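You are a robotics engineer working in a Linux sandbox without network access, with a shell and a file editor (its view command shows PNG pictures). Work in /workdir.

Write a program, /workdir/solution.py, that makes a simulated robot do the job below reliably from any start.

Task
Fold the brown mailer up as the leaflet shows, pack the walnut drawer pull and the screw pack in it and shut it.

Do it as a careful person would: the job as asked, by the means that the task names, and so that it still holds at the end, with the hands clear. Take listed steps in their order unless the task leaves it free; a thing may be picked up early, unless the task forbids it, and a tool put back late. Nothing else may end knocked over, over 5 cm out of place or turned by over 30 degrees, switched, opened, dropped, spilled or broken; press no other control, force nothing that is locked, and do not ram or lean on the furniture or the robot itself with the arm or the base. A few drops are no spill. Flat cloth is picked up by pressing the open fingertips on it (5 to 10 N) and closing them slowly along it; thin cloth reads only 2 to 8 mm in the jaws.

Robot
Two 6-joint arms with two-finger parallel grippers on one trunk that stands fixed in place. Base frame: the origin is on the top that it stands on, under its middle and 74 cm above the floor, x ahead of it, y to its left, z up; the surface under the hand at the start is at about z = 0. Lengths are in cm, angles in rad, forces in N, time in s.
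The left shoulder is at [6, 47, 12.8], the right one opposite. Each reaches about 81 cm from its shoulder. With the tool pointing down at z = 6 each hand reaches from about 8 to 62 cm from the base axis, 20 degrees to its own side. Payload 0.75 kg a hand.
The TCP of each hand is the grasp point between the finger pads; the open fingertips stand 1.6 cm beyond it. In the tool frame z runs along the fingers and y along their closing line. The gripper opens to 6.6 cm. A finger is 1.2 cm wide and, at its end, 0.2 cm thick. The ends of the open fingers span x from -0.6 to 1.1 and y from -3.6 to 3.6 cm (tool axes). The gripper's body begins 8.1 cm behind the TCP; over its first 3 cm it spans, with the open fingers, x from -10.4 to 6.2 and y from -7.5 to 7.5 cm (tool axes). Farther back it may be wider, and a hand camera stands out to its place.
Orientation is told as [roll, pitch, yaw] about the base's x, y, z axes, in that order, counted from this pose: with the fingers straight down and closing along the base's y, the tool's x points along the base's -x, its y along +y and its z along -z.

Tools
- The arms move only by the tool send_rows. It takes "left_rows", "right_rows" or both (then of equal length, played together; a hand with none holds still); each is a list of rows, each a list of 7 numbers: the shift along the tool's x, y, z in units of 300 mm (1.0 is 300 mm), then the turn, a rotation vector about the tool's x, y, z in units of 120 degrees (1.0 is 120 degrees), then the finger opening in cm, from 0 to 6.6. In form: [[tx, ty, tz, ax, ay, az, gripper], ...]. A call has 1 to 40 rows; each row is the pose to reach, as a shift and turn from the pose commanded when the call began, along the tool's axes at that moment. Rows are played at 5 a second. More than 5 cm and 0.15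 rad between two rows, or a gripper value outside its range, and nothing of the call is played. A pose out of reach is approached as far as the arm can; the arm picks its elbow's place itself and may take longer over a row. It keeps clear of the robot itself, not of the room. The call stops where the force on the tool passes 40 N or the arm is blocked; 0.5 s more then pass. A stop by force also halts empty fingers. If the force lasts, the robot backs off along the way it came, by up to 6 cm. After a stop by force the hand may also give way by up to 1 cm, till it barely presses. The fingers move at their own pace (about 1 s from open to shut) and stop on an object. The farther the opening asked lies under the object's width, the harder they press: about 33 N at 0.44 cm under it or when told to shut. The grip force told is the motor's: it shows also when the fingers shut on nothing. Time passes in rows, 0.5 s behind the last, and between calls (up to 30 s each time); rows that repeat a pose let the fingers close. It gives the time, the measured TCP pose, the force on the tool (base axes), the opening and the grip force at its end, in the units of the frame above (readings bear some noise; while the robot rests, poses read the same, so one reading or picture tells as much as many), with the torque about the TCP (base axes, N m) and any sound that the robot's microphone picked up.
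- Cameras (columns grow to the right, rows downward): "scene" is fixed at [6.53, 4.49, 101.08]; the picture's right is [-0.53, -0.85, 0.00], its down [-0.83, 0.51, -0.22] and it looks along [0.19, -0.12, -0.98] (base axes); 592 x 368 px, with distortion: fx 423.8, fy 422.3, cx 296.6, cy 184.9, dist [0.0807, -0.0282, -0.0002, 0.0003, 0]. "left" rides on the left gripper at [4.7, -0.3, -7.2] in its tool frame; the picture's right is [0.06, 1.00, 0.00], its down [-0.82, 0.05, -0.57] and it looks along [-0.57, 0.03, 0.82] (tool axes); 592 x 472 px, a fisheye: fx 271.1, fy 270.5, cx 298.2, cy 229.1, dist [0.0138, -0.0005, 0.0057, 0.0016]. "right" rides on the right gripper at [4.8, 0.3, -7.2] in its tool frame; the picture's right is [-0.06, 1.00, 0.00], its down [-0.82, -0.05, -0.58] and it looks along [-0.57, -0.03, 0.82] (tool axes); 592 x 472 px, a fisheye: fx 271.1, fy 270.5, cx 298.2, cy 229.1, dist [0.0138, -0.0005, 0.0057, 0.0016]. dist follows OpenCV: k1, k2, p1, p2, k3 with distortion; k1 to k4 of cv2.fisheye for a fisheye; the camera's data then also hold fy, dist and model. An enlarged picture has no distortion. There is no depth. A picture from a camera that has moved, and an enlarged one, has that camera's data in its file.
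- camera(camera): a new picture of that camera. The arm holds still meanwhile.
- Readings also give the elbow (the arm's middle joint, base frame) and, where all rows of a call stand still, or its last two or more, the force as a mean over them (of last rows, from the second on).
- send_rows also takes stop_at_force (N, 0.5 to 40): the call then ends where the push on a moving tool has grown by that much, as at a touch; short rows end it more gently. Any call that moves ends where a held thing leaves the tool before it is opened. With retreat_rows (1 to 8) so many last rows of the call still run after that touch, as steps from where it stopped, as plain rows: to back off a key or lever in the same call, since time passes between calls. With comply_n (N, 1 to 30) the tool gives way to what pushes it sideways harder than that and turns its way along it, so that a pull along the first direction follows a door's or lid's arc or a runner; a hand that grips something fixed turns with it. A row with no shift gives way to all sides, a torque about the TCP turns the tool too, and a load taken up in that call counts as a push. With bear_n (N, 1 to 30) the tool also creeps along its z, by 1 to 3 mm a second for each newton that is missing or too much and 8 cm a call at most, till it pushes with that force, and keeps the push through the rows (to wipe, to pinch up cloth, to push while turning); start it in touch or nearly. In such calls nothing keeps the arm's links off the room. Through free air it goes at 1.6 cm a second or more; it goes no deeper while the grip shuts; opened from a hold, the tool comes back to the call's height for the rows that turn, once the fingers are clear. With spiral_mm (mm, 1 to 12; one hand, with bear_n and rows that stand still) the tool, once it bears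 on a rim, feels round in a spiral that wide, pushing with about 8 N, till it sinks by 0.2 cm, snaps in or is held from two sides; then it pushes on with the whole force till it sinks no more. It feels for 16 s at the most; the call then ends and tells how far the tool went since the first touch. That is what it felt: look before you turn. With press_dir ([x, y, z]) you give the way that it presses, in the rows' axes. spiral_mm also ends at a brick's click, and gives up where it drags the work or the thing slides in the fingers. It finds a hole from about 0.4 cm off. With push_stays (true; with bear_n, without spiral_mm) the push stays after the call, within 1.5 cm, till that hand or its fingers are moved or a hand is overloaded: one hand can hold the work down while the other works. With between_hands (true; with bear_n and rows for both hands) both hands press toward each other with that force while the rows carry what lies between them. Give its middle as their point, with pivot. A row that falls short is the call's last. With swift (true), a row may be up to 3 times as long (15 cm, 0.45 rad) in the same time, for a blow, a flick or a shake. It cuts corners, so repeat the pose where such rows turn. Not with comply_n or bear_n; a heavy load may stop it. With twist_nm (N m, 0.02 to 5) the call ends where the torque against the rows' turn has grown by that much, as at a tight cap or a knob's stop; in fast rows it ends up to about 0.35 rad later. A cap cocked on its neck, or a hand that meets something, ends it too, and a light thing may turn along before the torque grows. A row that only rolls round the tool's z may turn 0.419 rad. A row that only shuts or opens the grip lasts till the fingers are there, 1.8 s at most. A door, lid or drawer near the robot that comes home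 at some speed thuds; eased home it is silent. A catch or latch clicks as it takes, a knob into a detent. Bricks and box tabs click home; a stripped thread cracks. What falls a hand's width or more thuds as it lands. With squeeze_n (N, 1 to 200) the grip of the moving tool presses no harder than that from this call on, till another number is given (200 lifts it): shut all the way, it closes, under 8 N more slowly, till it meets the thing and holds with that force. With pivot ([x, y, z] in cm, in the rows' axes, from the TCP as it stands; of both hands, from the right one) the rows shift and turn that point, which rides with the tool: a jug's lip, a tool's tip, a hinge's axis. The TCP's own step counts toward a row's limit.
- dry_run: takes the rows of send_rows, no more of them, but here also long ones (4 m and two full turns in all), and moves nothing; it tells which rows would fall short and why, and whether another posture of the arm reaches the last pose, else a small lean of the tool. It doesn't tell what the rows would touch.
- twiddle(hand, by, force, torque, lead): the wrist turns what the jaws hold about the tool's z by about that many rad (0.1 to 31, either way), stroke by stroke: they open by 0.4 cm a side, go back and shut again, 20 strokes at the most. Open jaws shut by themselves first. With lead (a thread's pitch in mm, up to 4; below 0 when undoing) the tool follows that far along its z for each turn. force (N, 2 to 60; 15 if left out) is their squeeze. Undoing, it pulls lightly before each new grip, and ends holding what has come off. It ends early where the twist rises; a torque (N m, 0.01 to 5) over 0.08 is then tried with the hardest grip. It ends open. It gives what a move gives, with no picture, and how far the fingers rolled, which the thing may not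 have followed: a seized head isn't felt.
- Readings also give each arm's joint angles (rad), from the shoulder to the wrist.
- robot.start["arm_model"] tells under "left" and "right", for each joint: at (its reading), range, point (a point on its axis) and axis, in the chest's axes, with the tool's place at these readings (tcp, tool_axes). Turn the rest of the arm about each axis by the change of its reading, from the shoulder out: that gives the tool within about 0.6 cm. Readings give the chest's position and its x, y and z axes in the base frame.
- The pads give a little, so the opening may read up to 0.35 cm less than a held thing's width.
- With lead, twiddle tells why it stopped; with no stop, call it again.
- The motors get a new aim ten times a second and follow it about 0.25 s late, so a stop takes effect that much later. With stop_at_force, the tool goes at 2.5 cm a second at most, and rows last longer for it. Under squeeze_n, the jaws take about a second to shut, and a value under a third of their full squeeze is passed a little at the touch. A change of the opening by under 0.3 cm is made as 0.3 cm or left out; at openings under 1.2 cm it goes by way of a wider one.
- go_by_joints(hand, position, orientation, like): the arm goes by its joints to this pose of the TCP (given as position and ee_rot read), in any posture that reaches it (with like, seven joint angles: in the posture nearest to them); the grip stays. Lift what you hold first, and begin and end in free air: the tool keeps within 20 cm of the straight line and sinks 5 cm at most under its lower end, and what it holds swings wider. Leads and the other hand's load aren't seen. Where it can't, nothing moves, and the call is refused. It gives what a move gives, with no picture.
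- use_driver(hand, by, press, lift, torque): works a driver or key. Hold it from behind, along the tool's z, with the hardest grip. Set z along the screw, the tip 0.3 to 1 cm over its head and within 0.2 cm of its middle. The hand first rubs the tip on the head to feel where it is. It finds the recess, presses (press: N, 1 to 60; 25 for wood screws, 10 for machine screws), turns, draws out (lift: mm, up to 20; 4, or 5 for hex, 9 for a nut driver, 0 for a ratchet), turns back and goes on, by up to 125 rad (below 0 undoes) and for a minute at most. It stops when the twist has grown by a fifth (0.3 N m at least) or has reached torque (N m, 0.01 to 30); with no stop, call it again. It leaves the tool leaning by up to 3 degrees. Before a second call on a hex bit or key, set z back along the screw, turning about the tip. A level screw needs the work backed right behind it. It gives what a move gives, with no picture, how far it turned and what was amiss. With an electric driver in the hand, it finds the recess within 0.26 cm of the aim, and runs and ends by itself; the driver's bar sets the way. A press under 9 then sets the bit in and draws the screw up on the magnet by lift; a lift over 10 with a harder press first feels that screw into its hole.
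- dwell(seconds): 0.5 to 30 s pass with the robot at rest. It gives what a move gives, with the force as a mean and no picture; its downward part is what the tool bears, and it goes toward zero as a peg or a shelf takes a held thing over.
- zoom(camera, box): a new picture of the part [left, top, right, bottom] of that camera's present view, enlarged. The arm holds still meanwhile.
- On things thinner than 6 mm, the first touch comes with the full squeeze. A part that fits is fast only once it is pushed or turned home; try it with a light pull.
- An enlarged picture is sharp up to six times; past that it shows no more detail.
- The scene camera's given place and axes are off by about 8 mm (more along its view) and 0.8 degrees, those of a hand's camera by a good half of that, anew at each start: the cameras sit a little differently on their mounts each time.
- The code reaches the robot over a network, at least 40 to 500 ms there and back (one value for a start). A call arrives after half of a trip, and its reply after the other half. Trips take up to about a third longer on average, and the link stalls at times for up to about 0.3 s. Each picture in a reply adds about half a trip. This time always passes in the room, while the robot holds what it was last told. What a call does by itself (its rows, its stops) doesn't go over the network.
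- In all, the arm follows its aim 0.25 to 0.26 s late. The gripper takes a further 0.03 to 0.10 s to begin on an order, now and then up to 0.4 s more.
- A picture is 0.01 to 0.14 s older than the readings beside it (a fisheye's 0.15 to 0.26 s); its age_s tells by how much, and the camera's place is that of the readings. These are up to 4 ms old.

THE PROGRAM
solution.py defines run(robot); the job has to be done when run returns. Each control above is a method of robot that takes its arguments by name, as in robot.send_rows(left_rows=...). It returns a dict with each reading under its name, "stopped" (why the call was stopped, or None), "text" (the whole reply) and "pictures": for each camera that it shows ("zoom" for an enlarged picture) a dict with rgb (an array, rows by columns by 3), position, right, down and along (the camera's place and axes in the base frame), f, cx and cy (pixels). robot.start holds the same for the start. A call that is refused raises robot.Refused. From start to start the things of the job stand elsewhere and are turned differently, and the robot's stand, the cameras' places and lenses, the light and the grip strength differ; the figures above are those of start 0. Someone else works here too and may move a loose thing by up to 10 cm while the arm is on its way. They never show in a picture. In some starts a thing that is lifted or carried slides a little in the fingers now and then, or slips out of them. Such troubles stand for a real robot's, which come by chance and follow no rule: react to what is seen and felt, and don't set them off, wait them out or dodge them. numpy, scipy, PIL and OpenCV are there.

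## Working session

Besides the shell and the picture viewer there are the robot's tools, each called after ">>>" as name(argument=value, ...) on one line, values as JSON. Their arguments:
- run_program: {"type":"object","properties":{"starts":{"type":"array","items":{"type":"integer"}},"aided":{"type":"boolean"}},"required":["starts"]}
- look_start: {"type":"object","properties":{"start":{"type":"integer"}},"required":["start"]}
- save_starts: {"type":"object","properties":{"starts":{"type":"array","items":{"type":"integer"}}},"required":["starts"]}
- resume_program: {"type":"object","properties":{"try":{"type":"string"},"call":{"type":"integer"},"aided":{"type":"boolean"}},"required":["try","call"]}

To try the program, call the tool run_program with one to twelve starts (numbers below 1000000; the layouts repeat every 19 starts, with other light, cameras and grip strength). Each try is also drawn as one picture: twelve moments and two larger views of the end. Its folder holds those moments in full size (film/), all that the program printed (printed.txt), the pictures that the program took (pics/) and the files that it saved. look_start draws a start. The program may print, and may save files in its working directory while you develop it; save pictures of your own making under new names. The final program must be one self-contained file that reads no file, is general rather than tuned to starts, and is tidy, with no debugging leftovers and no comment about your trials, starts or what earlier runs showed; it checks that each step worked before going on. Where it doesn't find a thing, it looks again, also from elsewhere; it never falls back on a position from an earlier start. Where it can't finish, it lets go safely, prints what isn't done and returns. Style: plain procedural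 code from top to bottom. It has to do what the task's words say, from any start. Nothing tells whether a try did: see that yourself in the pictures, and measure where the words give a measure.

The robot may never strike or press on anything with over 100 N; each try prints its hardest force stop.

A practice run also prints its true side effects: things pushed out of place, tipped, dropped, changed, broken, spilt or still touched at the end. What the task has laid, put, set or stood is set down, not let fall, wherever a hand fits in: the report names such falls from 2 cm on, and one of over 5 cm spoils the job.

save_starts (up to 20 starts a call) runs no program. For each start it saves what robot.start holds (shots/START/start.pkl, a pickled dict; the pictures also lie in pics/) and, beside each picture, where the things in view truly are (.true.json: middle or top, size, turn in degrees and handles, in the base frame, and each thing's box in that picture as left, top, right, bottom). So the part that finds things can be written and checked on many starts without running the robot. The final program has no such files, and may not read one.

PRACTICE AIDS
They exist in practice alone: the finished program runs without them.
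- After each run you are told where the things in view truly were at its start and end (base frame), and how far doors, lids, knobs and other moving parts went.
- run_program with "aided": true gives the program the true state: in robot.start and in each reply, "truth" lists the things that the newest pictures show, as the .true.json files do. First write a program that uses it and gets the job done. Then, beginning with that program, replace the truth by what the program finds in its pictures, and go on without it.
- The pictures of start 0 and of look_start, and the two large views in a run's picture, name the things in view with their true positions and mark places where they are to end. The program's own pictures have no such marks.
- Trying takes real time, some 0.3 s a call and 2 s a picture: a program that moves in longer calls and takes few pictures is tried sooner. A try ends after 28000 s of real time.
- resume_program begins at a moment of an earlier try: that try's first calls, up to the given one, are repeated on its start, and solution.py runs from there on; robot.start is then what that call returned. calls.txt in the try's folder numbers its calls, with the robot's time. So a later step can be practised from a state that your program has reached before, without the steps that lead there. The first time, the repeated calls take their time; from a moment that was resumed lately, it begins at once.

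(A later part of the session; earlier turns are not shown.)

```bash
cd /workdir && cat src/c_see.py
```

```text
# ---------------------------------------------------------------- cameras

def project(camera, points):
    q = (points - camera["position"]) @ camera["axes"].T
    model, k = camera.get("model"), camera.get("dist")
    if model == "fisheye":
        r = np.hypot(q[..., 0], q[..., 1]) + 1e-9
        t = np.arctan2(r, q[..., 2])
        scale = t * (1 + k[0] * t ** 2 + k[1] * t ** 4 + k[2] * t ** 6 + k[3] * t ** 8) / r
    else:
        scale = 1 / np.maximum(q[..., 2], 1e-3)
        if model == "radial":
            r2 = np.minimum((q[..., 0] ** 2 + q[..., 1] ** 2) * scale ** 2, 1.5)
            scale = scale * (1 + k[0] * r2 + k[1] * r2 ** 2 + k[4] * r2 ** 3)
    return np.clip(np.stack([camera["cx"] + camera["f"] * scale * q[..., 0],
                             camera["cy"] + camera.get("fy", camera["f"]) * scale * q[..., 1]], -1), -9999, 9999)


def rays(camera, pixels):
    xy = (np.asarray(pixels, float) - [camera["cx"], camera["cy"]]) / [camera["f"], camera.get("fy", camera["f"])]
    model, k = camera.get("model"), camera.get("dist")
    t = d = np.linalg.norm(xy, axis=-1, keepdims=True) + 1e-9
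    for _ in range(8):
        if model == "fisheye":
            t = d / (1 + k[0] * t ** 2 + k[1] * t ** 4 + k[2] * t ** 6 + k[3] * t ** 8)
        elif model == "radial":
            t = d / (1 + k[0] * t ** 2 + k[1] * t ** 4 + k[4] * t ** 6)
    if model != "fisheye":
        t = np.arctan(t)
    return np.concatenate([xy / d * np.sin(t), np.cos(t)], -1) @ camera["axes"]


def sample(image, pixels):
    cells = pixels.astype(np.float32).reshape(-1, pixels.shape[-2], 2)
    return cv2.remap(image, cells, None, cv2.INTER_LINEAR, borderValue=0).reshape(pixels.shape[:-1])


def shifted(camera, change):
    """The camera moved by change[:3] and turned by change[3:], in base axes."""
    return dict(camera, position=camera["position"] + change[:3], axes=camera["axes"] @ turn(change[3:]).T)


def corrected(camera, errors):
    """A camera's true place, given the six errors of its mount and, on a hand, the six of the arm's joints."""
    place, axes = camera["given"]
    tcp, R = np.zeros(3), np.eye(3)
    if camera["name"] in HANDS:
        tcp, R = links(camera["name"], camera["joints"] + errors[6:])[:2]
    return dict(camera, position=tcp + R @ (place + errors[:3]), axes=axes @ turn(errors[3:6]).T @ R.T)


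def develop(name, picture):
    """Add a picture's true camera place, and its colours as measured against the bare table."""
    place, axes = np.array(picture["position"], float), np.array([picture["right"], picture["down"], picture["along"]])
    camera = dict(picture, name=name, given=(place, axes))
    if name in HANDS:
        tcp, R = links(name, read_joints(name))[:2]
        camera.update(joints=read_joints(name), given=(R.T @ (place - tcp), axes @ R))
    camera = corrected(camera, JOB["errors"][name])
    rgb = cv2.GaussianBlur(picture["rgb"].astype(np.float32), (0, 0), 0.7)
    table = project(camera, np.array([(x, y, 0) for x in range(-4, 44) for y in range(-44, 45)]))
    colours = np.column_stack([sample(channel, table) for channel in cv2.split(rgb)])
    grey = colours[(colours.min(1) > 45) & (colours[:, 0] < 1.3 * colours[:, 2])]
    if len(grey) > 50:
        JOB["table"][name] = np.median(grey[grey[:, 1] >= np.median(grey[:, 1])], axis=0)
    red, green, blue = cv2.split(rgb / JOB["table"].get(name, np.float32(130)))
    light, warm = (red + green + blue) / 3, np.log((red + 0.04) / (blue + 0.04))
    card = ((warm > 0.27) & (light > 0.12)).astype(np.float32) - ((warm <= 0.27) & (light > 0.45))
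    return dict(camera, light=light, warm=warm, tint=red - blue, card=card, hue=np.log((red + 0.04) / (green + 0.04)) - 0.42 * warm)


def look(name):
    return develop(name, JOB["robot"].camera(camera=name)["pictures"][name])


def look_closely(name, points):
    """An enlarged picture that holds these points."""
    camera = dict(JOB["cameras"][name], joints=read_joints(name) if name in HANDS else None)
    pixels, size = project(corrected(camera, JOB["errors"][name]), points), camera["rgb"].shape[1::-1]
    margin = 0.12 * np.ptp(pixels, axis=0).max()
    low = np.clip(pixels.min(0) - margin, 0, np.subtract(size, 60))
    high = np.clip(pixels.max(0) + margin, low + 60, size)
    return develop(name, JOB["robot"].zoom(camera=name, box=[int(x) for x in (*low, *high)])["pictures"]["zoom"])


# ---------------------------------------------------------------- the mailer in pictures

def silhouette(camera, points):
    mask = np.zeros(camera["card"].shape, np.float32)
    corners = np.round(8 * project(camera, points)).astype(np.int32)
    for k in range(len(PANELS)):
        cv2.fillPoly(mask, [corners[OWNER == k]], 1, shift=3)
    return mask


def cover(cameras, state):
    """How much more card than table the pictures show where the mailer would be, in square cm."""
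    points = card_points(state)
    return sum(np.vdot(silhouette(camera, points), camera["card"]) * pixel_size(camera) ** 2 for camera in cameras)


def pixel_size(camera):
    return np.linalg.norm(camera["position"] - [*WORK_PLACE[:2], 0]) / camera["f"]


def expected_edges(camera, state):
    """The stretches of rim and crease that a camera should see: their numbers, pixels, the way across
    them, their length in pixels, and whether they stand against the background (which is then ahead)."""
    points = card_points(state)
    middles, shown = (points + points[NEXT]) / 2, np.ones(len(points), bool)
    for k, name in enumerate(PANELS):
        R, shift = panel_frame(name, state)
        eye, flat = (camera["position"] - shift) @ R, (middles - shift) @ R
        behind = np.flatnonzero(flat[:, 2] * np.sign(eye[2]) < -0.1)
        crossing = flat[behind] + (eye - flat[behind]) * flat[behind, 2:] / (flat[behind, 2:] - eye[2])
        shown[behind[panel_at(crossing[:, :2]) == k]] = False
    folded = np.array([abs(state.get(name, 0)) > 25 for name in PANELS])
    numbers = np.flatnonzero(shown & ((BEYOND < 0) | ((BEYOND < OWNER) & folded[OWNER])))
    first, last = project(camera, points[numbers]), project(camera, points[NEXT[numbers]])
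    pixels, across = (first + last) / 2, unit((last - first)[:, ::-1] * [1, -1] + 1e-9)
    inner, outer = sample(silhouette(camera, points), np.array([pixels - 3 * across, pixels + 3 * across]))
    across[inner < outer] *= -1
    return numbers, pixels, across, np.linalg.norm(last - first, axis=1), np.minimum(inner, outer) < 0.5


def contrast(camera, pixels, across, outer, steps):
    """The picture's values across each edge, and its contrast over four pixels at each of the steps."""
    lines = pixels[:, None] + steps[:, None] * across[:, None]
    values = np.where(outer[:, None], sample(camera["tint"], lines), sample(camera["light"], lines))
    card = sample(camera["card"], lines)
    drop = (values[:, :-8] - values[:, 8:]) / (np.maximum(values[:, :-8], values[:, 8:]).clip(0) + 0.06)
    known = np.minimum(np.abs(card[:, :-8]), np.abs(card[:, 8:])) > 0.5
    return values, known, np.where(outer[:, None], drop * (card[:, 8:] < 0), 1.6 * np.abs(drop)) * known * (card[:, :-8] > 0)


def agreement(cameras, state):
    """How well the pictures bear out a state of the mailer, by its cover and its edges."""
    total = cover(cameras, state)
    for camera in cameras:
        _, pixels, across, lengths, outer = expected_edges(camera, state)
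        _, known, strength = contrast(camera, pixels, across, outer, np.arange(-3, 3.1, 0.5))
        total += 2 * pixel_size(camera) * (lengths * known.any(1)) @ (np.clip(strength.max(1) / 0.4, 0, 1) - 0.5)
    return total


def find_edges(camera, reach):
    """Where the mailer's edges show, within `reach` pixels of where they are expected, and how many should."""
    numbers, pixels, across, lengths, outer = expected_edges(camera, BOX)
    steps = np.arange(-reach - 2, reach + 2.1, 0.5)
    values, known, strength = contrast(camera, pixels, across, outer, steps)
    best = strength.argmax(1)
    peak = (values[:, 3:-5] - values[:, 5:-3]) ** 2 * (np.abs(np.arange(strength.shape[1]) - best[:, None]) <= 5)
    points, normals = card_points(BOX)[numbers], np.array([panel_frame(name, BOX)[0][:, 2] for name in PANELS])
    face = project(camera, points + CARD / 2 * normals[OWNER[numbers]]) - project(camera, points)
    offset = peak @ steps[4:-4] / (peak.sum(1) + 1e-9) - outer * np.abs(np.sum(face * across, 1))
    good = (strength.max(1) > 0.3) & (best > 0) & (best < strength.shape[1] - 1) & (lengths > 0.1 / pixel_size(camera))
    edges = numbers, pixels + offset[:, None] * across, across * np.where(outer, 1, 0.6)[:, None]
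    return tuple(part[good] for part in edges), known[:, known.shape[1] // 2].sum()


def edge_misses(camera, edges, points):
    numbers, found, across = edges
    return np.sum((project(camera, (points[numbers] + points[NEXT[numbers]]) / 2) - found) * across, 1)


def fit_box(cameras, names):
    """Fit the mailer's place and the angles of these creases to pictures. False if they don't bear it out.

    The other raised creases and the cameras are allowed some play, which is not kept.
    """
    believed, keys = dict(BOX), PLACE + names
    for _ in range(2):
        for name in names:
            states = [BOX | {name: BOX[name] + change} for change in range(-120, 121, 3) if -50 < BOX[name] + change < 120]
            states = [state for state in states if card_points(state)[:, 2].min() > -0.6] or [BOX]
            BOX.update(max(states, key=lambda state: agreement(cameras, state) - 0.05 * abs(state[name] - believed[name])))
        BOX.update(zip(keys, climb(lambda x: agreement(cameras, BOX | dict(zip(keys, x))), [BOX[key] for key in keys],
                                   [0.6, 0.6, 0.05] + [3] * len(names), 1)[1]))
    heights = card_points(BOX)[:, 2]
    others = {name: BOX[name] for k, name in enumerate(PANELS) if name not in names and heights[OWNER == k].max() > 2}
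    keys, spread = keys + tuple(others), np.r_[1, 1, 0.1, [10] * len(names), [SPREAD] * len(others)]
    play_of = np.array([[(0.15 if camera["name"] in HANDS else 0.04) / pixel_size(camera)] for camera in cameras])
    start, z = np.array([BOX[key] for key in keys]), np.zeros(len(keys) + 2 * len(cameras))
    for reach in REACH:
        found = [find_edges(camera, reach) for camera in cameras]

        def misses(z):
            points = card_points(BOX | dict(zip(keys, start + spread * z[:len(keys)])))
            slips = play_of * z[len(keys):].reshape(-1, 2)
            return np.concatenate([2 * z] + [edge_misses(camera, edges, points) + edges[2] @ slip
                                             for camera, (edges, _), slip in zip(cameras, found, slips)])

        z = least_squares(misses, z, loss="cauchy", f_scale=reach / 3, max_nfev=15).x
        BOX.update(zip(keys, start + spread * z[:len(keys)]))
    BOX.update(others)
    JOB['q']=np.sum(np.abs(misses(z)[len(z):]) < 1.5),sum(count for _, count in found)
    return np.sum(np.abs(misses(z)[len(z):]) < 1.5) > max(60, 0.45 * sum(count for _, count in found))


def find_box(cameras, turns):
    """Search the table for the mailer, trying that many headings."""
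    starts = [box_place() + [0, 0, 2 * np.pi * k / turns] for k in range(turns)]
    tries = [climb(lambda place: cover(cameras, placed(place)), start, [4, 4, 0.25], 4) for start in starts]
    x, y, yaw = max(tries, key=lambda result: result[0])[1]
    BOX.update(x=x, y=y, yaw=wrap(yaw))


def lookout(hand, swing=0.0, **how):
    """The way point from which a hand's camera overlooks the work place."""
    s, spin = SIDE[hand], rot_z(-SIDE[hand] * np.radians(swing))
    tip = [WORK_PLACE[0] + 3, 0, 0] + spin @ [0, -s * 19, 28]
    return to(hand, tip, spin @ pointing([0, s * 0.6, -1], [0, -s, 0]), OPEN, speed=20, wait=1, **how)


def idle_hands():
    return [hand for hand in HANDS if not ARM[hand]["busy"]]


def withdraw(but=None, swing=0):
    """Send the idle hands to their lookouts."""
    for hand in idle_hands():
        point = lookout(hand, swing, wrist=1)
        if hand != but and np.linalg.norm(point[hand]["tip"] - where(hand)[0]) > 1:
            move(point)


def inspect(*names):
    """Look at the mailer, from elsewhere if need be, and note its place and the angles of these creases."""
    believed = dict(BOX)
    for attempt, swing in enumerate((0, 0, -25, 20)):
        withdraw(swing=swing)
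        BOX.update(believed)
        if attempt:
            find_box([look(name) for name in ("scene", *idle_hands())], 12)
        if fit_box([look_closely(name, card_points(BOX)) for name in ("scene", *idle_hands())], names):
            return
    raise Trouble("the mailer is not to be made out")


# ---------------------------------------------------------------- calibration

def trace_blank(camera):
    """Follow the flat blank's edge in a picture whose camera is only roughly known. None if it doesn't fit."""
    points, change = card_points(BOX), np.zeros(6)
    for reach in (32, 24, 16, 10, 6, 4, 4):
        edges, _ = find_edges(shifted(camera, change), reach)
        if len(edges[0]) < 50:
            return None
        firm = (1 + reach / 4) * np.repeat([0.3, 10], 3)
        change = least_squares(lambda c: np.r_[edge_misses(shifted(camera, c), edges, points), firm * c], change,
                               loss="soft_l1" if reach > 10 else "cauchy", f_scale=max(0.5, reach / 10), max_nfev=30).x
    close = np.abs(edge_misses(shifted(camera, change), edges, points)) < 1
    return tuple(part[close] for part in edges) if close.mean() > 0.7 else None


def view_weight(camera, edges):
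    """Turns a view's misses into six numbers of unit spread, allowing for the play in the arm."""
    play_of = np.repeat([0.06, 0.002], 3) * (1 if camera["name"] in HANDS else 0.2)
    points = card_points(BOX)
    slopes = [edge_misses(shifted(camera, change), edges, points) - edge_misses(camera, edges, points) for change in np.diag(play_of)]
    _, strength, directions = np.linalg.svd(slopes, full_matrices=False)
    return directions / np.sqrt(strength ** 2 + 0.6 ** 2)[:, None]


def calibrate(surveys):
    """Solve for the errors of cameras and joints, and for the blank's place in each survey. False if they don't fit."""
    of_hand = [0.4, 0.4, 0.4, 0.01, 0.01, 0.01, 0.015, 0.01, 0.01, 0.04, 0.04, 0.05]
    spread = np.r_[[1.0] * 3, [0.015] * 3, of_hand, of_hand, [5, 5, 0.2] * len(surveys)]

    def unpacked(z):
        x = z * spread
        places = [place + change for (place, _), change in zip(surveys, x[30:].reshape(-1, 3))]
        return {"scene": x[:6], "left": x[6:18], "right": x[18:30]}, places

    def misses(z):
        (errors, places), out = unpacked(z), [z]
        for place, (_, views) in zip(places, surveys):
            points = card_points(placed(place))
            out += [weight @ edge_misses(corrected(camera, errors[camera["name"]]), edges, points) for camera, edges, weight in views]
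        return np.concatenate(out)

    z = least_squares(misses, np.zeros(len(spread)), loss="soft_l1", f_scale=2.0, max_nfev=25).x
    if np.mean(np.abs(misses(z)[len(z):])) > 2:
        return False
    JOB["errors"], places = unpacked(z)
    BOX.update(placed(places[-1]))
    for hand, arm in ARM.items():
        arm.update(q=arm["q"] + JOB["errors"][hand][6:] - arm["offset"], offset=JOB["errors"][hand][6:])
    return True


def survey():
    """Find the flat blank, then show it to every camera from several sides to calibrate them and the arms."""
    for swing in (0, -25, 20):
        move(lookout("left", swing) | lookout("right", swing))
        overview = [look(name) for name in ("scene", *HANDS)]
        find_box(overview + overview[:1], 12)
        middle = np.clip(at(0, 5, 0), [19, -12, 0], [30, 12, 0])
        cameras = overview[1:] + [look_closely("scene", card_points(BOX))]
        for out, up, lean_in, lean_ahead, roll in ((15, 13, 0.1, 0.0, 0.0), (13, 10, 0.3, -0.4, 1.1), (9, 9, 0.65, 0.0, 0.2),
                                                   (13, 12, 0.3, 0.3, -1.1), (14, 8, 0.2, -0.35, -0.4)):
            point = {}
            for hand, s in SIDE.items():
                R = pointing([lean_ahead, s * lean_in, -1], [0, -s, 0]) @ rot_z(s * roll)
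                point |= to(hand, middle + [0, -s * out, up], R, speed=18, wrist=1, wait=1)
            move(point)
            cameras += [look(hand) for hand in HANDS]
        views = [(camera, edges, view_weight(camera, edges)) for camera in cameras if (edges := trace_blank(camera))]
        surveys = JOB["surveys"] + [(box_place(), views)]
        if all(sum(camera["name"] == hand for camera, _, _ in views) >= 3 for hand in HANDS) and calibrate(surveys):
            JOB["surveys"] = surveys
            return
    raise Trouble("the flat mailer is not to be made out")
```

```bash
cd /workdir && cat src/d_fold.py
```

```text
# ---------------------------------------------------------------- holding and pushing card

# Where a hand holds the mailer down: u on its own side, v, w, the hand's rise and swing, and its opening.
# With no opening one fingertip is on the floor, and the front wall stands between the fingers.
PINS = {"front wall": (5, -6.5, CARD, 62, -15, 5), "floor": (1, 0.9, CARD, 65, -20, 6),
        "back of the floor": (1.5, 3.7, CARD, 60, -13, 4.6), "lid": (4, 16.5, CARD, 65, 0, 6),
        "side": (17, -0.5, CARD, 62, -25, 6), "rim": (9.45, -2.2, 5.5, 58, 0, 4),
        "tray": (3, -1, CARD, 73, 0, None), "tray from behind": (4.8, -2.5, CARD, 67, -45, None),
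        "tray from above": (4.9, -1.4, CARD, 88, -20, None)}
TURN_FOLLOWED = 0.75   # the share of the fingertips' turn that card on the table follows


def aim(hand):
    return tip_pose(hand, ARM[hand]["q"])[0]


def fingertip(hand, finger):
    tip, R = where(hand)
    return tip + finger * opening(hand) / 2 * R[:, 1]


def unpin():
    for hand in HANDS:
        if ARM[hand]["busy"] in PINS:
            move(to(hand), to(hand, aim(hand) + 0.6 * UP, speed=2), to(hand, aim(hand) + 7 * UP))
            ARM[hand]["busy"] = None


def pin(hand, spot):
    """Hold the mailer down with this hand alone. If it has moved meanwhile, take hold anew."""
    if ARM[hand]["busy"] == spot and ARM[hand]["push"].any():
        return
    u, v, w, rise, swing, grip = PINS[spot]
    for _ in range(TRIES):
        unpin()
        withdraw(but=hand)
        local = SIDE[hand] * u, v, w + 0.5 * np.cos(np.radians(rise))
        tip, R = at(*local), reaching(hand, rise, swing, 90 if grip else 94)
        f = 0 if grip else finger_toward(R, way(0, 1, 0))
        landed = move(to(hand, tip + (3 if grip else 7.5) * UP, R, grip or OPEN, f, speed=15, wrist=1),
                      to(hand, tip + 0.7 * UP, finger=f), to(hand, tip, finger=f, speed=2), to(hand, push=-17 * UP))
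        ARM[hand]["busy"] = spot
        if idle_hands():
            inspect()
        if landed and np.linalg.norm(at(*local) - tip) < 1.2:
            return
    raise Trouble("the mailer cannot be held down")


def insist(least, names, action, *args):
    """Repeat an action, with a look at these creases after each go, till the first stays folded by at least that angle."""
    for _ in range(TRIES):
        if BOX[names[0]] < least:
            action(*args)
            inspect(*names)
    if BOX[names[0]] < least:
        raise Trouble(f"the {names[0]} does not stay folded")


def touch(hand, name, along, out, angle, R, finger, gap=0.0, grip=OPEN, lead=0.0, **how):
    """The way point at which a fingertip lies on a panel's outer face, with its crease at that angle."""
    inward = on(name, along, out, 1, angle) - on(name, along, out, 0, angle)
    gap += CARD / 2 + 0.5 * abs(inward @ R[:, 0]) + 0.22 * max(finger * inward @ R[:, 1], 0)
    return to(hand, on(name, along, out, -gap, angle) + lead, R, grip, finger, **how)


def slide_blank(spin):
    """Press on the flat card with both hands, well inside its slits, carry it to the work place and turn it by that angle."""
    start, goal = at(0, 4, 0), np.array([WORK_PLACE[0] + 4, WORK_PLACE[1], 0])

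    def both(share, height, force=0, **how):
        point = {}
        for hand, s in SIDE.items():
            first, tip = (start + t * (goal - start) + rot_z((t - 0.5) * spin) @ [0, -s * 6.8, 0] for t in (0, share))
            ahead = (tip - first) / max(np.linalg.norm(tip - first), 0.5)
            R = rot_z((share - 0.5) * spin + s * abs(spin) / 3) @ pointing([0, s * 0.55, -1], [0, -s, 0])
            point |= to(hand, tip + height * UP, R, 3, push=force * (0.55 * ahead - UP), **how)
        return point

    move(both(0, 6, speed=18, wrist=1), both(0, 0.5, speed=6), *[both(share, 0.5, 6, speed=5) for share in np.linspace(0, 1, 5)],
         both(1, 0.5, 6, wait=1), both(1, 0.5, 4), both(1, 0.5, 2), both(1, 0.5), both(1, 0.9, speed=1), both(1, 5))
    yaw = wrap(BOX["yaw"] + TURN_FOLLOWED * spin)
    BOX.update(placed([*(goal - 4 * rot_z(yaw)[:, 1])[:2], yaw]))


def place_blank():
    """Bring the blank to where both arms reach all round it."""
    for slack in np.linspace(1, 2.5, 4 * TRIES):
        inspect()
        off = wrap(WORK_PLACE[2] - BOX["yaw"])
        if abs(off) < 0.04 * slack and np.linalg.norm(box_place()[:2] - WORK_PLACE[:2]) < 0.7 * slack:
            return survey()
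        slide_blank(np.clip(off / TURN_FOLLOWED, -0.95, 0.95))
    raise Trouble("the mailer does not slide to its place")


# ---------------------------------------------------------------- front wall, back wall and ears

# How the right hand pushes a wall over. For some angles of the wall: the fingertip's place along it and
# out from its crease, the opening, and the hand's rise, swing and roll.
RAISING = {"front wall": ((22, 8.1, 4.4, OPEN, 35, 12, 180), (50, 8.1, 4.4, OPEN, 29, 19, 187),
                          (85, 5.3, 4.4, OPEN, 22, 27, 195), (100, 5, 4.4, OPEN, 26, 30, 195)),
           "back wall": ((12, 8.6, 10.8, OPEN, 35, 5, 180), (50, 8.6, 10.8, OPEN, 31, -17, 152),
                         (80, 6.6, 10.8, OPEN, 28, -34, 130), (90, 6, 10.8, OPEN, 31, -36, 126))}
OVERFOLDING = {"front wall": ((50, 8.1, 4.4, OPEN, 23, 32, 180), (90, 5.7, 4.4, 3.9, 26, 29, 192), (146, 5.7, 4.4, 0, 41, 42, 217)),
               "back wall": ((38, 8, 10.2, 0, 14, -34, 75), (90, 4.5, 8.7, 0, 21, -45, 85), (146, 3.5, 6.8, 0, 33, -52, 95))}
LOWER = -1      # the finger that is the lower one in these postures
SQUARE = 84.5   # a wall that leans out more than this keeps its ears in the side wall's way


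def sweeping(keys, name, angle, beyond=(0, 0), speed=5, **how):
    angles, *columns = np.transpose(keys[name])
    along, out, grip, *posture = [np.interp(angle, angles, column) for column in columns]
    return touch("right", name, along + beyond[0], out + beyond[1], angle, reaching("right", *posture), LOWER,
                 grip=grip, speed=speed, **how)


def pry(name, along, length, swing, wrist):
    """Push the lower fingertip against a flat panel's edge and lift it, so that it stays off the table.

    A fingertip that is pushed along the table digs in, so it feels for the table first and skims just over it.
    """
    R, inward = reaching("right", 35, swing, 180), way(-1, 0, 0)
    length += 0.5 * abs(inward @ R[:, 0])
    edge = on(name, along, length, 0, 0)

    def near(depth, height, **how):
        return to("right", edge + depth * inward + height * UP, R, OPEN, LOWER, **how)

    def lifted(angle, out, force=7, speed=3):
        return to("right", on(name, along, length + out, 0, angle) + shift, finger=LOWER, speed=speed,
                  push=force * (on(name, along, 0, 0, angle) - on(name, along, 1, 0, angle)))

    move(near(-1.5, 2.5, speed=18, wrist=wrist), near(-1.5, 0.5, speed=5), near(-1.5, -0.2, speed=1.5))
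    edge[2] = JOB["table height"] = fingertip("right", LOWER)[2] + 0.03
    move(near(-1.5, 0.15, speed=1), near(-0.6, 0.06, speed=1.5))
    miss = fingertip("right", LOWER) - (edge - 0.6 * inward + 0.06 * UP)
    for depth in np.arange(0.1, 1.1, 0.16):
        move(near(depth - miss @ inward, -miss[2], speed=1.5))
        shift = fingertip("right", LOWER) - edge
        if depth - shift @ inward > 0.1 and np.dot(JOB["reading"]["right_ft_force"], inward) < -7:
            break
    shift += edge - on(name, along, length, 0, 0)
    move(lifted(5, -0.15, speed=1), *[lifted(angle, -0.1) for angle in (12, 19, 26, 33, 40)])
    move(lifted(40, 0.2, 0), lifted(30, 1.5, 0))
    BOX[name] = 12


def plough(swing, wrist, *path):
    """Run the lower fingertip along the table, in under a raised panel and on under its neighbour."""
    tips = [at(u, v, JOB["table height"] + 0.27) for u, v in path]
    move(to("right", tips[0] + way(1.5, 0, 2.5), reaching("right", 35, swing, 180), OPEN, LOWER, speed=18, wrist=wrist),
         *[to("right", tip, finger=LOWER, speed=3.5) for tip in tips])


def pry_front_ear():
    pin("left", "front wall")
    pry("right front ear", -7.6, 4.66, 12, -1)


def pry_lid_wing():
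    pin("left", "lid")
    pry("right lid wing", 16.5, 4.33, 5, 1)


def raise_front_wall():
    """Get under the front wall by way of its ear, fold it up, and press the ear flat again."""
    wall, ear = "front wall", "right front ear"
    insist(5, (ear,), pry_front_ear)
    pin("left", "floor")
    plough(12, -1, (14.6, -8.3), (12.5, -8.5), (10, -9.3))
    move(to("right", aim("right") + way(-1.7, 0, 0), speed=3, push=way(-3, 0, 3)),
         *[sweeping(RAISING, wall, angle, wait=20 * (angle == 105)) for angle in (20, 40, 60, 80, 105, 80, 60, 35)])
    BOX[wall] = 48
    move(to("right", on(ear, -9, 6, -1, 0), finger=LOWER),
         *[to("right", on(ear, -7.6, out, 0.5, angle), finger=LOWER, speed=5, wait=3 * (angle < 0))
           for angle, out in ((30, 5.8), (25, 3.5), (-10, 3.5), (15, 3.5), (15, 6))])
    BOX[ear] = 0


def raise_back_wall():
    """Get under the lid by way of its wing, and lever the back wall up with it."""
    wall = "back wall"
    insist(5, ("right lid wing",), pry_lid_wing)
    pin("left", "lid")
    plough(5, 1, (13.5, 16.3), (11.5, 16.1), (9.1, 16))
    ARM["right"]["busy"] = "under the card"
    pin("left", "tray")
    move(*[sweeping(RAISING, wall, angle, wait=20 * (angle == 92)) for angle in (10, 25, 40, 55, 72, 92, 72, 55, 35)],
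         sweeping(RAISING, wall, 33, (7, 0)))
    ARM["right"]["busy"], BOX[wall] = None, 45


def overfold(name, spot, beyond, wrist):
    """Push a raised wall far past upright and hold it there, so that it springs back to stand square.

    The arm gives under the load, so each step leads by as much as the one before fell behind.
    """
    pin("left", spot)
    start, lead = BOX[name] - 11, np.zeros(3)
    top = JOB[name] = min(JOB[name] + 1.5 * (87 - BOX[name]), 153) if BOX[name] > 78 and name in JOB else 146
    move(sweeping(OVERFOLDING, name, start, beyond, speed=18, wrist=wrist),
         *[sweeping(OVERFOLDING, name, angle) for angle in np.linspace(start, 80, 3)])
    for angle in (*np.linspace(97, top, 4), top):
        if not move(sweeping(OVERFOLDING, name, angle, lead=lead)):
            break
        lead = np.clip(aim("right") - where("right")[0], -3.2, 3.2)
    else:
        move(to("right", wait=70))
    move(*[sweeping(OVERFOLDING, name, 75 + share * (angle - 75), lead=share * lead) for share in (0.75, 0.5, 0.25, 0)],
         sweeping(OVERFOLDING, name, 72, beyond))
    BOX[name] = 87


def fold_front_wall():
    insist(25, ("front wall", "right front ear"), raise_front_wall)
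    insist(SQUARE, ("front wall", "right front ear"), overfold, "front wall", "back of the floor", (2, 2.5), -1)


def fold_back_wall():
    insist(25, ("back wall", "right lid wing"), raise_back_wall)
    insist(SQUARE, ("back wall", "right back ear", "right lid wing"), overfold, "back wall", "side", (8, 0), 1)


def fold_ear(hand, end):
    """Sweep an ear inward with one finger, then pinch it against its wall so that it stays square.

    The sweep is low, so that it does not tip the wall in and jam the ear on the card under it.
    """
    name, s = f"{hand} {end} ear", 1 if end == "back" else -1

    def finger_at(out, inside, height, rise, swing=0, grip=3.3, speed=5, **how):
        R = reaching(hand, rise, -s * swing, 90)
        return to(hand, on(name, s * (5.15 + height), out, inside, 0), R, grip, finger_toward(R, way(0, -s, 0)), speed, **how)

    pin(OTHER[hand], "side")
    splay = 4.4 * np.sin(np.radians(min(BOX[name], 0)))
    move(finger_at(6, splay - 2.5, 3, 36, 22, speed=18, wrist=-1), finger_at(3.7, splay - 1.2, 1.3, 36, 22),
         finger_at(3.8, -0.6, 1.3, 36, 22), finger_at(2.9, 2, 1.3, 36, 10),
         finger_at(0.5, 2.7, 1.4, 36), finger_at(-2, 2.7, 2.4, 30), finger_at(-2, 0.7, 2.4, 30, grip=0.9, speed=4, wait=10),
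         finger_at(-2, 2.7, 2.4, 30, speed=4, wait=2), finger_at(7, 2.7, 2.4, 30, speed=8))
    BOX[name] = 90


def fold_ears():
    for hand in ("right", "left"):
        pin(OTHER[hand], "side")
        inspect(hand + " front ear", hand + " back ear")
        for end in ("front", "back"):
            insist(75, (f"{hand} {end} ear", end + " wall"), fold_ear, hand, end)


# ---------------------------------------------------------------- side walls

# The stages of rolling a side over: the angles of its outer wall, top and inner wall, how far out on the
# inner wall one finger lies, the hand's rise, and the gap between the other finger and the outer wall.
ROLLING = ((90, 15, 10, 3.2, 64, 1.1), (90, 40, 12, 2.8, 64, 1.1), (90, 65, 12, 2.4, 64, 1.1), (90, 90, 12, 2, 66, 0.4),
           (90, 100, 25, 2.2, 72, 0.2), (90, 95, 50, 2.5, 78, 0.2), (90, 80, 82, 2.3, 80, 0.2))


def side_panels(hand):
    return tuple(f"{hand} {name}" for name in ("outer wall", "wall top", "inner wall"))


def raise_side(hand):
    """The other hand lifts the front wall, so that the card tips back. This hand slides a finger under
    the side, and folds it up once the card is let down and held."""
    lifter, s, outer = OTHER[hand], SIDE[hand], side_panels(hand)[0]
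    unpin()
    inspect("front wall")
    wall_top, pivot, low = on("front wall", -3.2 * s, 3.8), at(0, 5.3, 0), finger_toward(reaching(hand, 35), -UP)

    def tipped(angle, above=0, speed=4, **how):
        return to(lifter, pivot + tilted(wall_top - pivot, -angle) + above * UP, tilted(reaching(lifter, 75, 0, 90), -angle),
                  speed=speed, **how)

    def under(v, w, **how):
        return to(hand, at(19 * s, v, w), reaching(hand, 35), OPEN, low, **how)

    def lifting(angle, out=9.5):
        return touch(hand, outer, -2, out, angle, reaching(hand, 35 - angle / 8), low, wait=20 * (angle == 100))

    move(under(-8, 3, speed=18, wrist=-1), tipped(0, 4, grip=3, speed=18, wrist=1), tipped(0), tipped(0, grip=0, wait=2))
    move(tipped(6.5), tipped(13) | under(-8, 0.85), under(-3, 0.85, speed=5), tipped(6.5), tipped(1.5),
         tipped(1.5, grip=OPEN), tipped(0, 4))
    ARM[hand]["busy"] = "under the card"
    pin(lifter, "tray from behind")
    move(*[lifting(angle) for angle in (15, 30, 45, 60, 75, 90, 100, 80, 60, 40)], lifting(35, 14))
    ARM[hand]["busy"], BOX[outer] = None, 50


def roll_over(hand):
    """Push a raised side upright, roll it over the ears, and pinch and rock it till its tab clicks into the floor.

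    One finger rides on the inner wall. The other passes down outside the outer wall and then backs it.
    """
    s, heard, names = SIDE[hand], JOB["heard"], side_panels(hand)
    outer, top, inner = names
    pin(OTHER[hand], "tray from behind")
    now, curled = [BOX[name] for name in names], BOX[top] + BOX[inner]

    def pushing(angle, back=0.0, **how):
        BOX[outer] = angle
        return to(hand, on(inner, -2, 5) + way(s * (0.5 + back), 0, -1.8), reaching(hand, 64), 0, **how)

    def rolling(*key, back=0.0, speed=3, **how):
        *angles, out, rise, gap = key
        BOX.update(zip(names, angles))
        tip, R = on(inner, -2, out, -0.2), reaching(hand, rise)
        grip = ((on(outer, -2, 5.3) - tip) @ way(s, 0, 0) + gap) / np.sin(np.radians(rise))
        return to(hand, tip - back * R[:, 2], R, grip, finger_toward(R, way(-s, 0, 0)), speed, **how)

    keys = [key for key in ROLLING if key[1] + key[2] > min(curled + 10, 160)]
    if curled < 30:
        move(pushing(now[0], 3, speed=18, wrist=1), *[pushing(angle, speed=5) for angle in np.linspace(now[0], 90, 4)])
    else:
        start = (*now, 2.8, keys[0][4], 1.1)
        move(rolling(*start, back=4, speed=18, wrist=1), *[rolling(*key) for key in np.linspace(start, keys[0], 4)[:-1]])
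    rocking = [to(hand, at(9 * s, -2, 3.25 if rise < 80 else 3.1), reaching(hand, rise), 0, wait=2) for rise in (68, 99, 64, 104, 64, 104)]
    for point in [rolling(*key) for key in keys] + rocking:
        if JOB["heard"] > heard or not move(point) or (where(hand)[0] - aim(hand))[2] > 1.2:
            break
    tip = where(hand)[0]
    move(to(hand, tip + 0.2 * UP, reaching(hand, 86), 3, wait=2), to(hand, tip + 7 * UP))
    BOX[top] = BOX[inner] = 90
    return JOB["heard"] > heard


def fold_side(hand):
    outer, top, inner = side_panels(hand)
    for _ in range(TRIES):
        insist(30, (outer,), raise_side, hand)
        clicked = roll_over(hand)
        inspect(outer, top, inner)
        if BOX[outer] > 80 and BOX[top] + BOX[inner] > (155 if clicked else 172):
            return
    raise Trouble(f"the {hand} side wall does not lock")


# ---------------------------------------------------------------- the lid

def crease_flap():
    """Take the tuck flap and fold it, leaning the lid back out of the way of the packing."""
    def flap_at(lid, flap, out=2.6, **how):
        BOX.update({"lid": lid, "tuck flap": flap})
        return to("left", on("tuck flap", -5, out), tilted(reaching("left", 57, 0, 90), BOX["back wall"] - 90 + lid + flap), **how)

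    pin("right", "tray from behind")
    now = BOX["lid"], BOX["tuck flap"]
    move(flap_at(*now, 7, grip=5, speed=18, wrist=1), flap_at(*now), flap_at(*now, grip=0, wait=2))
    move(*[flap_at(*angles) for angles in np.linspace(now, (-40, 78), 4)[1:]], flap_at(-48, 110, wait=20),
         flap_at(-36, 80), flap_at(-24, 52), flap_at(-24, 52, grip=4, wait=2), flap_at(-23, 53, 7))


def crease_wing(hand):
    """Take a lid wing and fold it."""
    name = hand + " lid wing"

    def wing_at(lid, wing, out=2.7, **how):
        BOX.update({"lid": lid, name: wing})
        return to(hand, on(name, 16.5, out), tilted(reaching(hand, 50 - wing / 20, wing, 90), lid), **how)

    now = BOX["lid"], BOX[name]
    move(wing_at(*now, 7.5, grip=5, speed=18, wrist=1), wing_at(*now), wing_at(*now, grip=0, wait=2))
    move(wing_at(-29, 26), wing_at(-35, 52), wing_at(-42, 78), wing_at(-48, 105, wait=13),
         wing_at(-36, 78), wing_at(-25, 52), wing_at(-25, 52, grip=3, wait=2), wing_at(-25, 52, 7))


def pinch_wing(hand):
    """Pinch a folded wing against the lid, so that it springs back to a little past square."""
    name = hand + " lid wing"

    def finger_at(lid, out, inside, grip=4.2, speed=5, **how):
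        BOX["lid"] = lid
        R = tilted(reaching(hand, 28, 0, 90), lid)
        return to(hand, on(name, 16.1, out, inside, 0), R, grip, finger_toward(R, way(0, -1, 0)), speed, **how)

    lid = BOX["lid"]
    move(finger_at(lid, 6.5, 2.6, speed=18, wrist=1), finger_at(lid, 0.3, 2.6), finger_at(lid - 2, -2, 2.5),
         finger_at(-32, -2, 0.7, 0.9, 4), finger_at(-48, -2, 0.7, 0.9, 4, wait=55),
         finger_at(-28, -2, 2.8, speed=4, wait=2), finger_at(-27, 7, 2.8, speed=8))
    BOX[name] = 100


def fold_wings_and_flap():
    unpin()
    inspect("back wall", "lid", "tuck flap")
    insist(40, ("tuck flap", "lid"), crease_flap)
    for hand, spot in (("left", "tray from behind"), ("right", "tray from above")):
        name = hand + " lid wing"
        pin(OTHER[hand], spot)
        inspect("lid", name)
        insist(35, (name, "lid"), crease_wing, hand)
        insist(92, (name, "lid"), pinch_wing, hand)


def lead_lid(hand):
    """Lead the tuck flap in behind the front wall with one finger, then press the lid down with the other."""
    along, upright = 4.6 * SIDE[hand], reaching(hand, 62, 0, 90)

    def one_finger(name, out, lid, flap, lean, gap=0.0, **how):
        BOX.update({"lid": lid, "tuck flap": flap})
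        R = tilted(upright, lean)
        return touch(hand, name, along, out, BOX[name], R, finger_toward(R, way(0, 1 if name == "lid" else -1, 0)), gap, **how)

    def both_fingers(lid, flap):
        BOX.update({"lid": lid, "tuck flap": flap})
        front, back = on("tuck flap", along, 2.5, -0.28), on("lid", along, 6.4, -0.32)
        lean = np.degrees(np.arcsin(unit(back - front)[2]))
        return to(hand, (front + back) / 2, tilted(upright, lean), np.linalg.norm(back - front), speed=3)

    now = BOX["lid"], BOX["tuck flap"]
    if now[0] < 72:
        move(one_finger("tuck flap", 3, *now, -15, 2.5, speed=18, wrist=1), one_finger("tuck flap", 3, *now, -15, speed=4),
             *[one_finger("tuck flap", 2.8, *key, -20, speed=4) for key in ((5, 60), (24, 70)) if key[0] > now[0]],
             *[both_fingers(*key) for key in ((40, 90), (48, 103), (55, 117), (63, 117), (70, 108)) if key[0] > min(now[0] - 8, 50)])
    else:
        move(one_finger("lid", 6.4, *now, 22, 3, speed=18, wrist=1))
    move(one_finger("lid", 6.4, 71, 103, 22, wait=1),
         *[one_finger("lid", 6.4, lid, 90, lean, speed=2) for lid, lean in ((77, 17), (84, 12), (90, 10))])
    move(to(hand, push=-8 * UP, wait=75), to(hand), to(hand, aim(hand) + 0.6 * UP, speed=2), to(hand, aim(hand) + 8 * UP))


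def shut_lid():
    inspect("lid", "tuck flap")
    for _ in range(TRIES):
        pin("left", "rim")
        lead_lid("right")
        unpin()
        inspect("lid", "tuck flap")
        if BOX["lid"] > 84:
            return
    raise Trouble("the lid does not stay shut")
```

```bash
cd /workdir && cat src/e_pack.py src/f_run.py; cat mk; cat dev/full.py; cat brief see tr; ls dev tmp | head -100
```

```text
# ---------------------------------------------------------------- the goods

PACK, PULL = "screw pack", "walnut drawer pull"
GOODS = {PACK: (6.2, 3.6, 2.2), PULL: (11.6, 2.2, 2.6)}
GRASP_HEIGHT = {PACK: 0.8, PULL: 1.3}
PARKING = {PACK: ((37, 37, -0.35), (31, 45, 0)), PULL: ((31, 45, 0), (37, 37, -0.35))}   # x, y and heading, on the left
SLOTS = {PACK: (2.5, 2.5), PULL: (0, -1.3)}                                              # u on the hand's side, and v


def corners(name, place, scale=1):
    signs = np.array([(a, b, c) for a in (-0.5, 0, 0.5) for b in (-0.5, 0.5) for c in (0, 1)])
    return signs * scale * GOODS[name] @ rot_z(place[2]).T + [*place[:2], 0]


def in_mailer(points):
    """Base frame points as u and v."""
    return (np.asarray(points)[..., :2] - box_place()[:2]) @ rot_z(BOX["yaw"])[:2, :2]


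def in_tray(points):
    return BOX["front wall"] > 45 and (np.abs(in_mailer(points)) < (9.2, 5.7)).all()


def colour_of(camera, name):
    """Where a picture shows the pull's red wood or the pack's yellow."""
    tone = camera["hue"] > 0.045 if name == PULL else camera["hue"] < -0.085
    return cv2.medianBlur((tone & (camera["warm"] > 0.2) & (camera["light"] > 0.12)).astype(np.uint8), 5)


def spot_thing(camera, name):
    """A thing's x, y and heading from the patch of its colour that best has its shape. None if there is none."""
    mask, best = colour_of(camera, name), (0.5, None)
    _, labels, boxes, _ = cv2.connectedComponentsWithStats(mask)
    for k in 1 + np.argsort(-boxes[1:, 4])[:15]:
        pixels = np.argwhere(labels == k)[:, ::-1]
        patch, directions = cv2.fillConvexPoly(np.zeros_like(mask), cv2.convexHull(pixels), 1), rays(camera, pixels)
        points = camera["position"] + directions * (0.7 * GOODS[name][2] - camera["position"][2]) / directions[:, 2:]
        x, y, _ = middle = points.mean(0)
        if len(pixels) < 80 or directions[:, 2].max() > -0.4 or not (-6 < x < 58 and abs(y) < 57):
            continue

        def overlap(place):
            outline = np.round(8 * project(camera, corners(name, place, (1, 0.88, 1)))).astype(np.int32)
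            shape = cv2.fillConvexPoly(np.zeros_like(mask), cv2.convexHull(outline), 1, shift=3)
            return cv2.countNonZero(shape & patch) / cv2.countNonZero(shape | patch)

        long_way = np.linalg.svd(points - middle, full_matrices=False)[2][0]
        fit = climb(overlap, [x, y, np.arctan2(long_way[1], long_way[0])], [0.4, 0.4, 0.1], 3)
        best = fit if fit[0] > best[0] else best
    return best[1]


def grasp(hand, name, place, back=0.0, **how):
    """The way point that holds a thing at a place, or lies so far back from it.
    The hand leans away from the open lid or the arm's own foot where these are near."""
    along, home = rot_z(place[2])[:, 0], np.r_[SHOULDER[hand][:2] - place[:2], 0]
    if in_tray(place):
        lean = way(0, 1, 0) * np.interp(in_mailer(place)[1], (-1.3, 2.5), (0.035, 0.35))
    else:
        lean = unit(home) * np.interp(np.linalg.norm(home), (14, 22), (0.52, 0))
    R = turn(np.cross(lean, UP)) @ pointing(-UP, np.copysign(1, along @ home) * along)
    foot = CARD * in_tray(place) + GOODS[name][1] / 2 * abs(R[2, 1])
    return to(hand, np.r_[place[:2], foot] - (GRASP_HEIGHT[name] + back) * R[:, 2], R, **how)


def sightings(name):
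    """Places where a thing may be: where it was last, then what the cameras show as the hands go over the table."""
    yield JOB["goods"].get(name)
    yield spot_thing(look("scene"), name)
    for x, y in ((26, 34), (22, 17), (38, 26), (12, 26)):
        for hand in ("right", "left"):
            withdraw(but=hand)
            move(to(hand, np.array([x, -SIDE[hand] * y, 26]), pointing(-UP, [0, -SIDE[hand], 0]), OPEN, speed=18, wrist=1, wait=1))
            yield spot_thing(look(hand), name)
            yield spot_thing(look("scene"), name)


def hover_over(name):
    """Find a thing and bring the hand on its side right over it, by that hand's camera. Gives the hand."""
    for place in sightings(name):
        hand = None if place is None else "left" if place[1] > 0 else "right"
        for _ in range(TRIES):
            if place is None:
                break
            withdraw(but=hand)
            move(grasp(hand, name, place, 7.5, grip=OPEN, speed=18, wrist=1, wait=1))
            before, place = place, spot_thing(look(hand), name)
            if place is not None and np.linalg.norm(place[:2] - before[:2]) < 1 and abs(np.sin(place[2] - before[2])) < 0.15:
                JOB["goods"][name] = place
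                return hand
    raise Trouble(f"the {name} is not to be found")


def holding(hand):
    return 1.6 < opening(hand) < 4


def let_off(hand, *path):
    ARM[hand]["busy"] = None
    move(*path)


def take(name):
    """Take a thing by its sides and lift it. Gives the hand."""
    for _ in range(TRIES):
        hand = hover_over(name)
        place, width = JOB["goods"][name], GOODS[name][1]
        wide = width + (1 if in_tray(place) else 2.8)
        move(to(hand, grip=wide), grasp(hand, name, place, 3), grasp(hand, name, place, speed=5, wait=1),
             to(hand, grip=width + 0.3), to(hand, grip=0, wait=2))
        ARM[hand]["busy"] = name
        if holding(hand) and move(grasp(hand, name, place, 7 if in_tray(place) else 4)) and holding(hand):
            return hand
        let_off(hand, to(hand, grip=wide, wait=2), grasp(hand, name, place, 7.5))
    raise Trouble(f"the {name} cannot be picked up")


def put(hand, name, place):
    """Carry a held thing to a place and set it down. False if it was lost on the way."""
    inside = in_tray(place)
    if holding(hand):
        move(grasp(hand, name, place, 7 if inside else 4, speed=12), grasp(hand, name, place, 1.1, speed=5),
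             grasp(hand, name, place, 0.05, speed=2.5))
    if not holding(hand):
        let_off(hand, to(hand, aim(hand) + 4 * UP))
        JOB["goods"].pop(name)
        return False
    let_off(hand, to(hand, grip=opening(hand) + (0.7 if inside else 1.6), wait=3), grasp(hand, name, place, 7.5, speed=5))
    JOB["goods"][name] = place
    return True


def park_goods():
    """Lay both things aside, out of the way of the blank and of the hands that fold it."""
    for name in GOODS:
        hover_over(name)
    order = sorted(GOODS, key=lambda name: np.hypot(JOB["goods"][name][0] - 34, abs(JOB["goods"][name][1]) - 41))
    for name, other in zip(order, order[::-1]):
        for _ in range(TRIES):
            hand = take(name)
            spots = np.array(PARKING[name]) * [1, -SIDE[hand], -SIDE[hand]]
            room = [min(cdist(corners(name, spot), corners(other, JOB["goods"][other])).min(), 3.5) for spot in spots]
            if put(hand, name, spots[np.argmax(room)]):
                break
        else:
            raise Trouble(f"the {name} keeps slipping")


def lies_in_tray(name):
    inspect()
    places = (spot_thing(look_closely(camera, card_points(BOX)), name) for camera in ("scene", *HANDS))
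    return any(place is not None and in_tray(corners(name, place)) for place in places)


def stow(name):
    unpin()
    for _ in range(TRIES):
        hand = take(name)
        s, (u, v) = SIDE[hand], SLOTS[name]
        if not in_tray(JOB["goods"][name]):
            move(to(hand, at(19 * s, -1, 8), reaching(hand, 90, 0, 90), speed=12))
            inspect()
        if put(hand, name, np.r_[at(s * u, v, 0)[:2], BOX["yaw"]]) and lies_in_tray(name):
            return
    raise Trouble(f"the {name} does not come to lie in the mailer")


# ---------------------------------------------------------------- the job

def begin(robot):
    JOB.update(robot=robot, reading=robot.start, heard=0, table={}, surveys=[], goods={},
               errors={"scene": np.zeros(6), "left": np.zeros(12), "right": np.zeros(12)})
    BOX.update(dict.fromkeys(PANELS, 0.0) | dict(zip(PLACE, WORK_PLACE)))
    for hand in HANDS:
        ARM[hand] = dict(offset=np.zeros(6), way=np.zeros(6), grip=OPEN, busy=None)
        adopt_pose(hand)
    JOB["cameras"] = {name: develop(name, picture) for name, picture in robot.start["pictures"].items()}


def find_blank():
    move(lookout("left") | lookout("right"))
    for hand in HANDS:
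        jump(hand, ARM[hand]["q"] - [0, 0.03, 0, 0, 0, 0])
    survey()


def let_go():
    """Set down what is held, take the load off the card, and clear the hands away."""
    unpin()
    for hand in HANDS:
        name = ARM[hand]["busy"]
        if name in GOODS:
            put(hand, name, JOB["goods"][name])
        let_off(hand, to(hand, grip=max(ARM[hand]["grip"], 3), wait=2))
    withdraw()


STEPS = (("find the mailer", find_blank),
         ("lay the goods aside", park_goods),
         ("bring the mailer to its place", place_blank),
         ("fold up the front wall", fold_front_wall),
         ("fold up the back wall", fold_back_wall),
         ("fold in the ears", fold_ears),
         ("fold and lock the right side wall", fold_side, "right"),
         ("fold and lock the left side wall", fold_side, "left"),
         ("fold the lid's wings and flap", fold_wings_and_flap),
         ("pack the screw pack", stow, PACK),
         ("pack the drawer pull", stow, PULL),
         ("shut the lid", shut_lid))


def run(robot):
    begin(robot)
    done = 0
    try:
        for _, step, *args in STEPS:
            step(*args)
            done += 1
        print("The mailer is folded, packed and shut.")
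    except (Trouble, robot.Refused) as trouble:
        print(f"Stopped: {trouble}. Not done: {'; '.join(words for words, *_ in STEPS[done:])}.")
        try:
            let_go()
        except (Trouble, robot.Refused) as more:
            print(f"The hands are not clear: {more}.")
#!/bin/bash
# mk experiment.py : build solution.py from the sources, the harness and an experiment
cd /workdir; cat src/*.py dev/harness.py "$@" > solution.py; python3 -m py_compile solution.py
def run(robot): start_dev(robot,steps)
#!/bin/bash
# brief RUN [START]: only what is amiss, and the last mark
cd /workdir; for d in runs/$(printf %03d $((10#$1)))_start${2:-*}; do echo "== $d"; (grep -v "MARK\|survey \[\|pack scene None" $d/notes.txt | awk '!/ see /||/BAD/'; grep MARK $d/notes.txt | tail -1) | sed 's/ (the readings are from after the stop)//; s/the force on the tool passed its limit at //' | cut -c1-${W:-170} | tail -${N:-14}; done
#!/bin/bash
# see RUN [START] : notes of runs
cd /workdir; for d in runs/$(printf %03d $((10#$1)))_start${2:-*}; do echo "== $d"; cut -c1-${W:-170} $d/${F:-notes}.txt | tail -${N:-200}; done
#!/bin/bash
# tr RUN START FROM TO
cd /workdir; awk -v a=$3 -v b=$4 '{n=$1; if(n=="!")n=$2; gsub(/\[/,"",n); if(n+0>=a&&n+0<=b)print}' runs/$(printf %03d $((10#$1)))_start$2/trace.txt | grep -v "withdraw:" | sed 's/ (the readings are from after the stop)//; s/the force on the tool passed its limit at //; s/ [0-9]*s\]/]/; s/  */ /g; s/\[ /[/g' | cut -c1-${W:-150}
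dev:
__pycache__
e.py
e_back.py
e_ear.py
e_front.py
fits.py
full.py
harness.py
lib.py
mock.py
mot.py
off.py
opt.py
sub.py
vis0.py

tmp:
a.png
an1.py
an2.py
an3.py
an4.py
an5.py
an6.py
an7.py
b.png
c.png
f.py
g.py
g2.py
m.py
m2.py
mont.py
o.py
o1.txt
o2.txt
q.py
rect.py
t.py
tr.py
```

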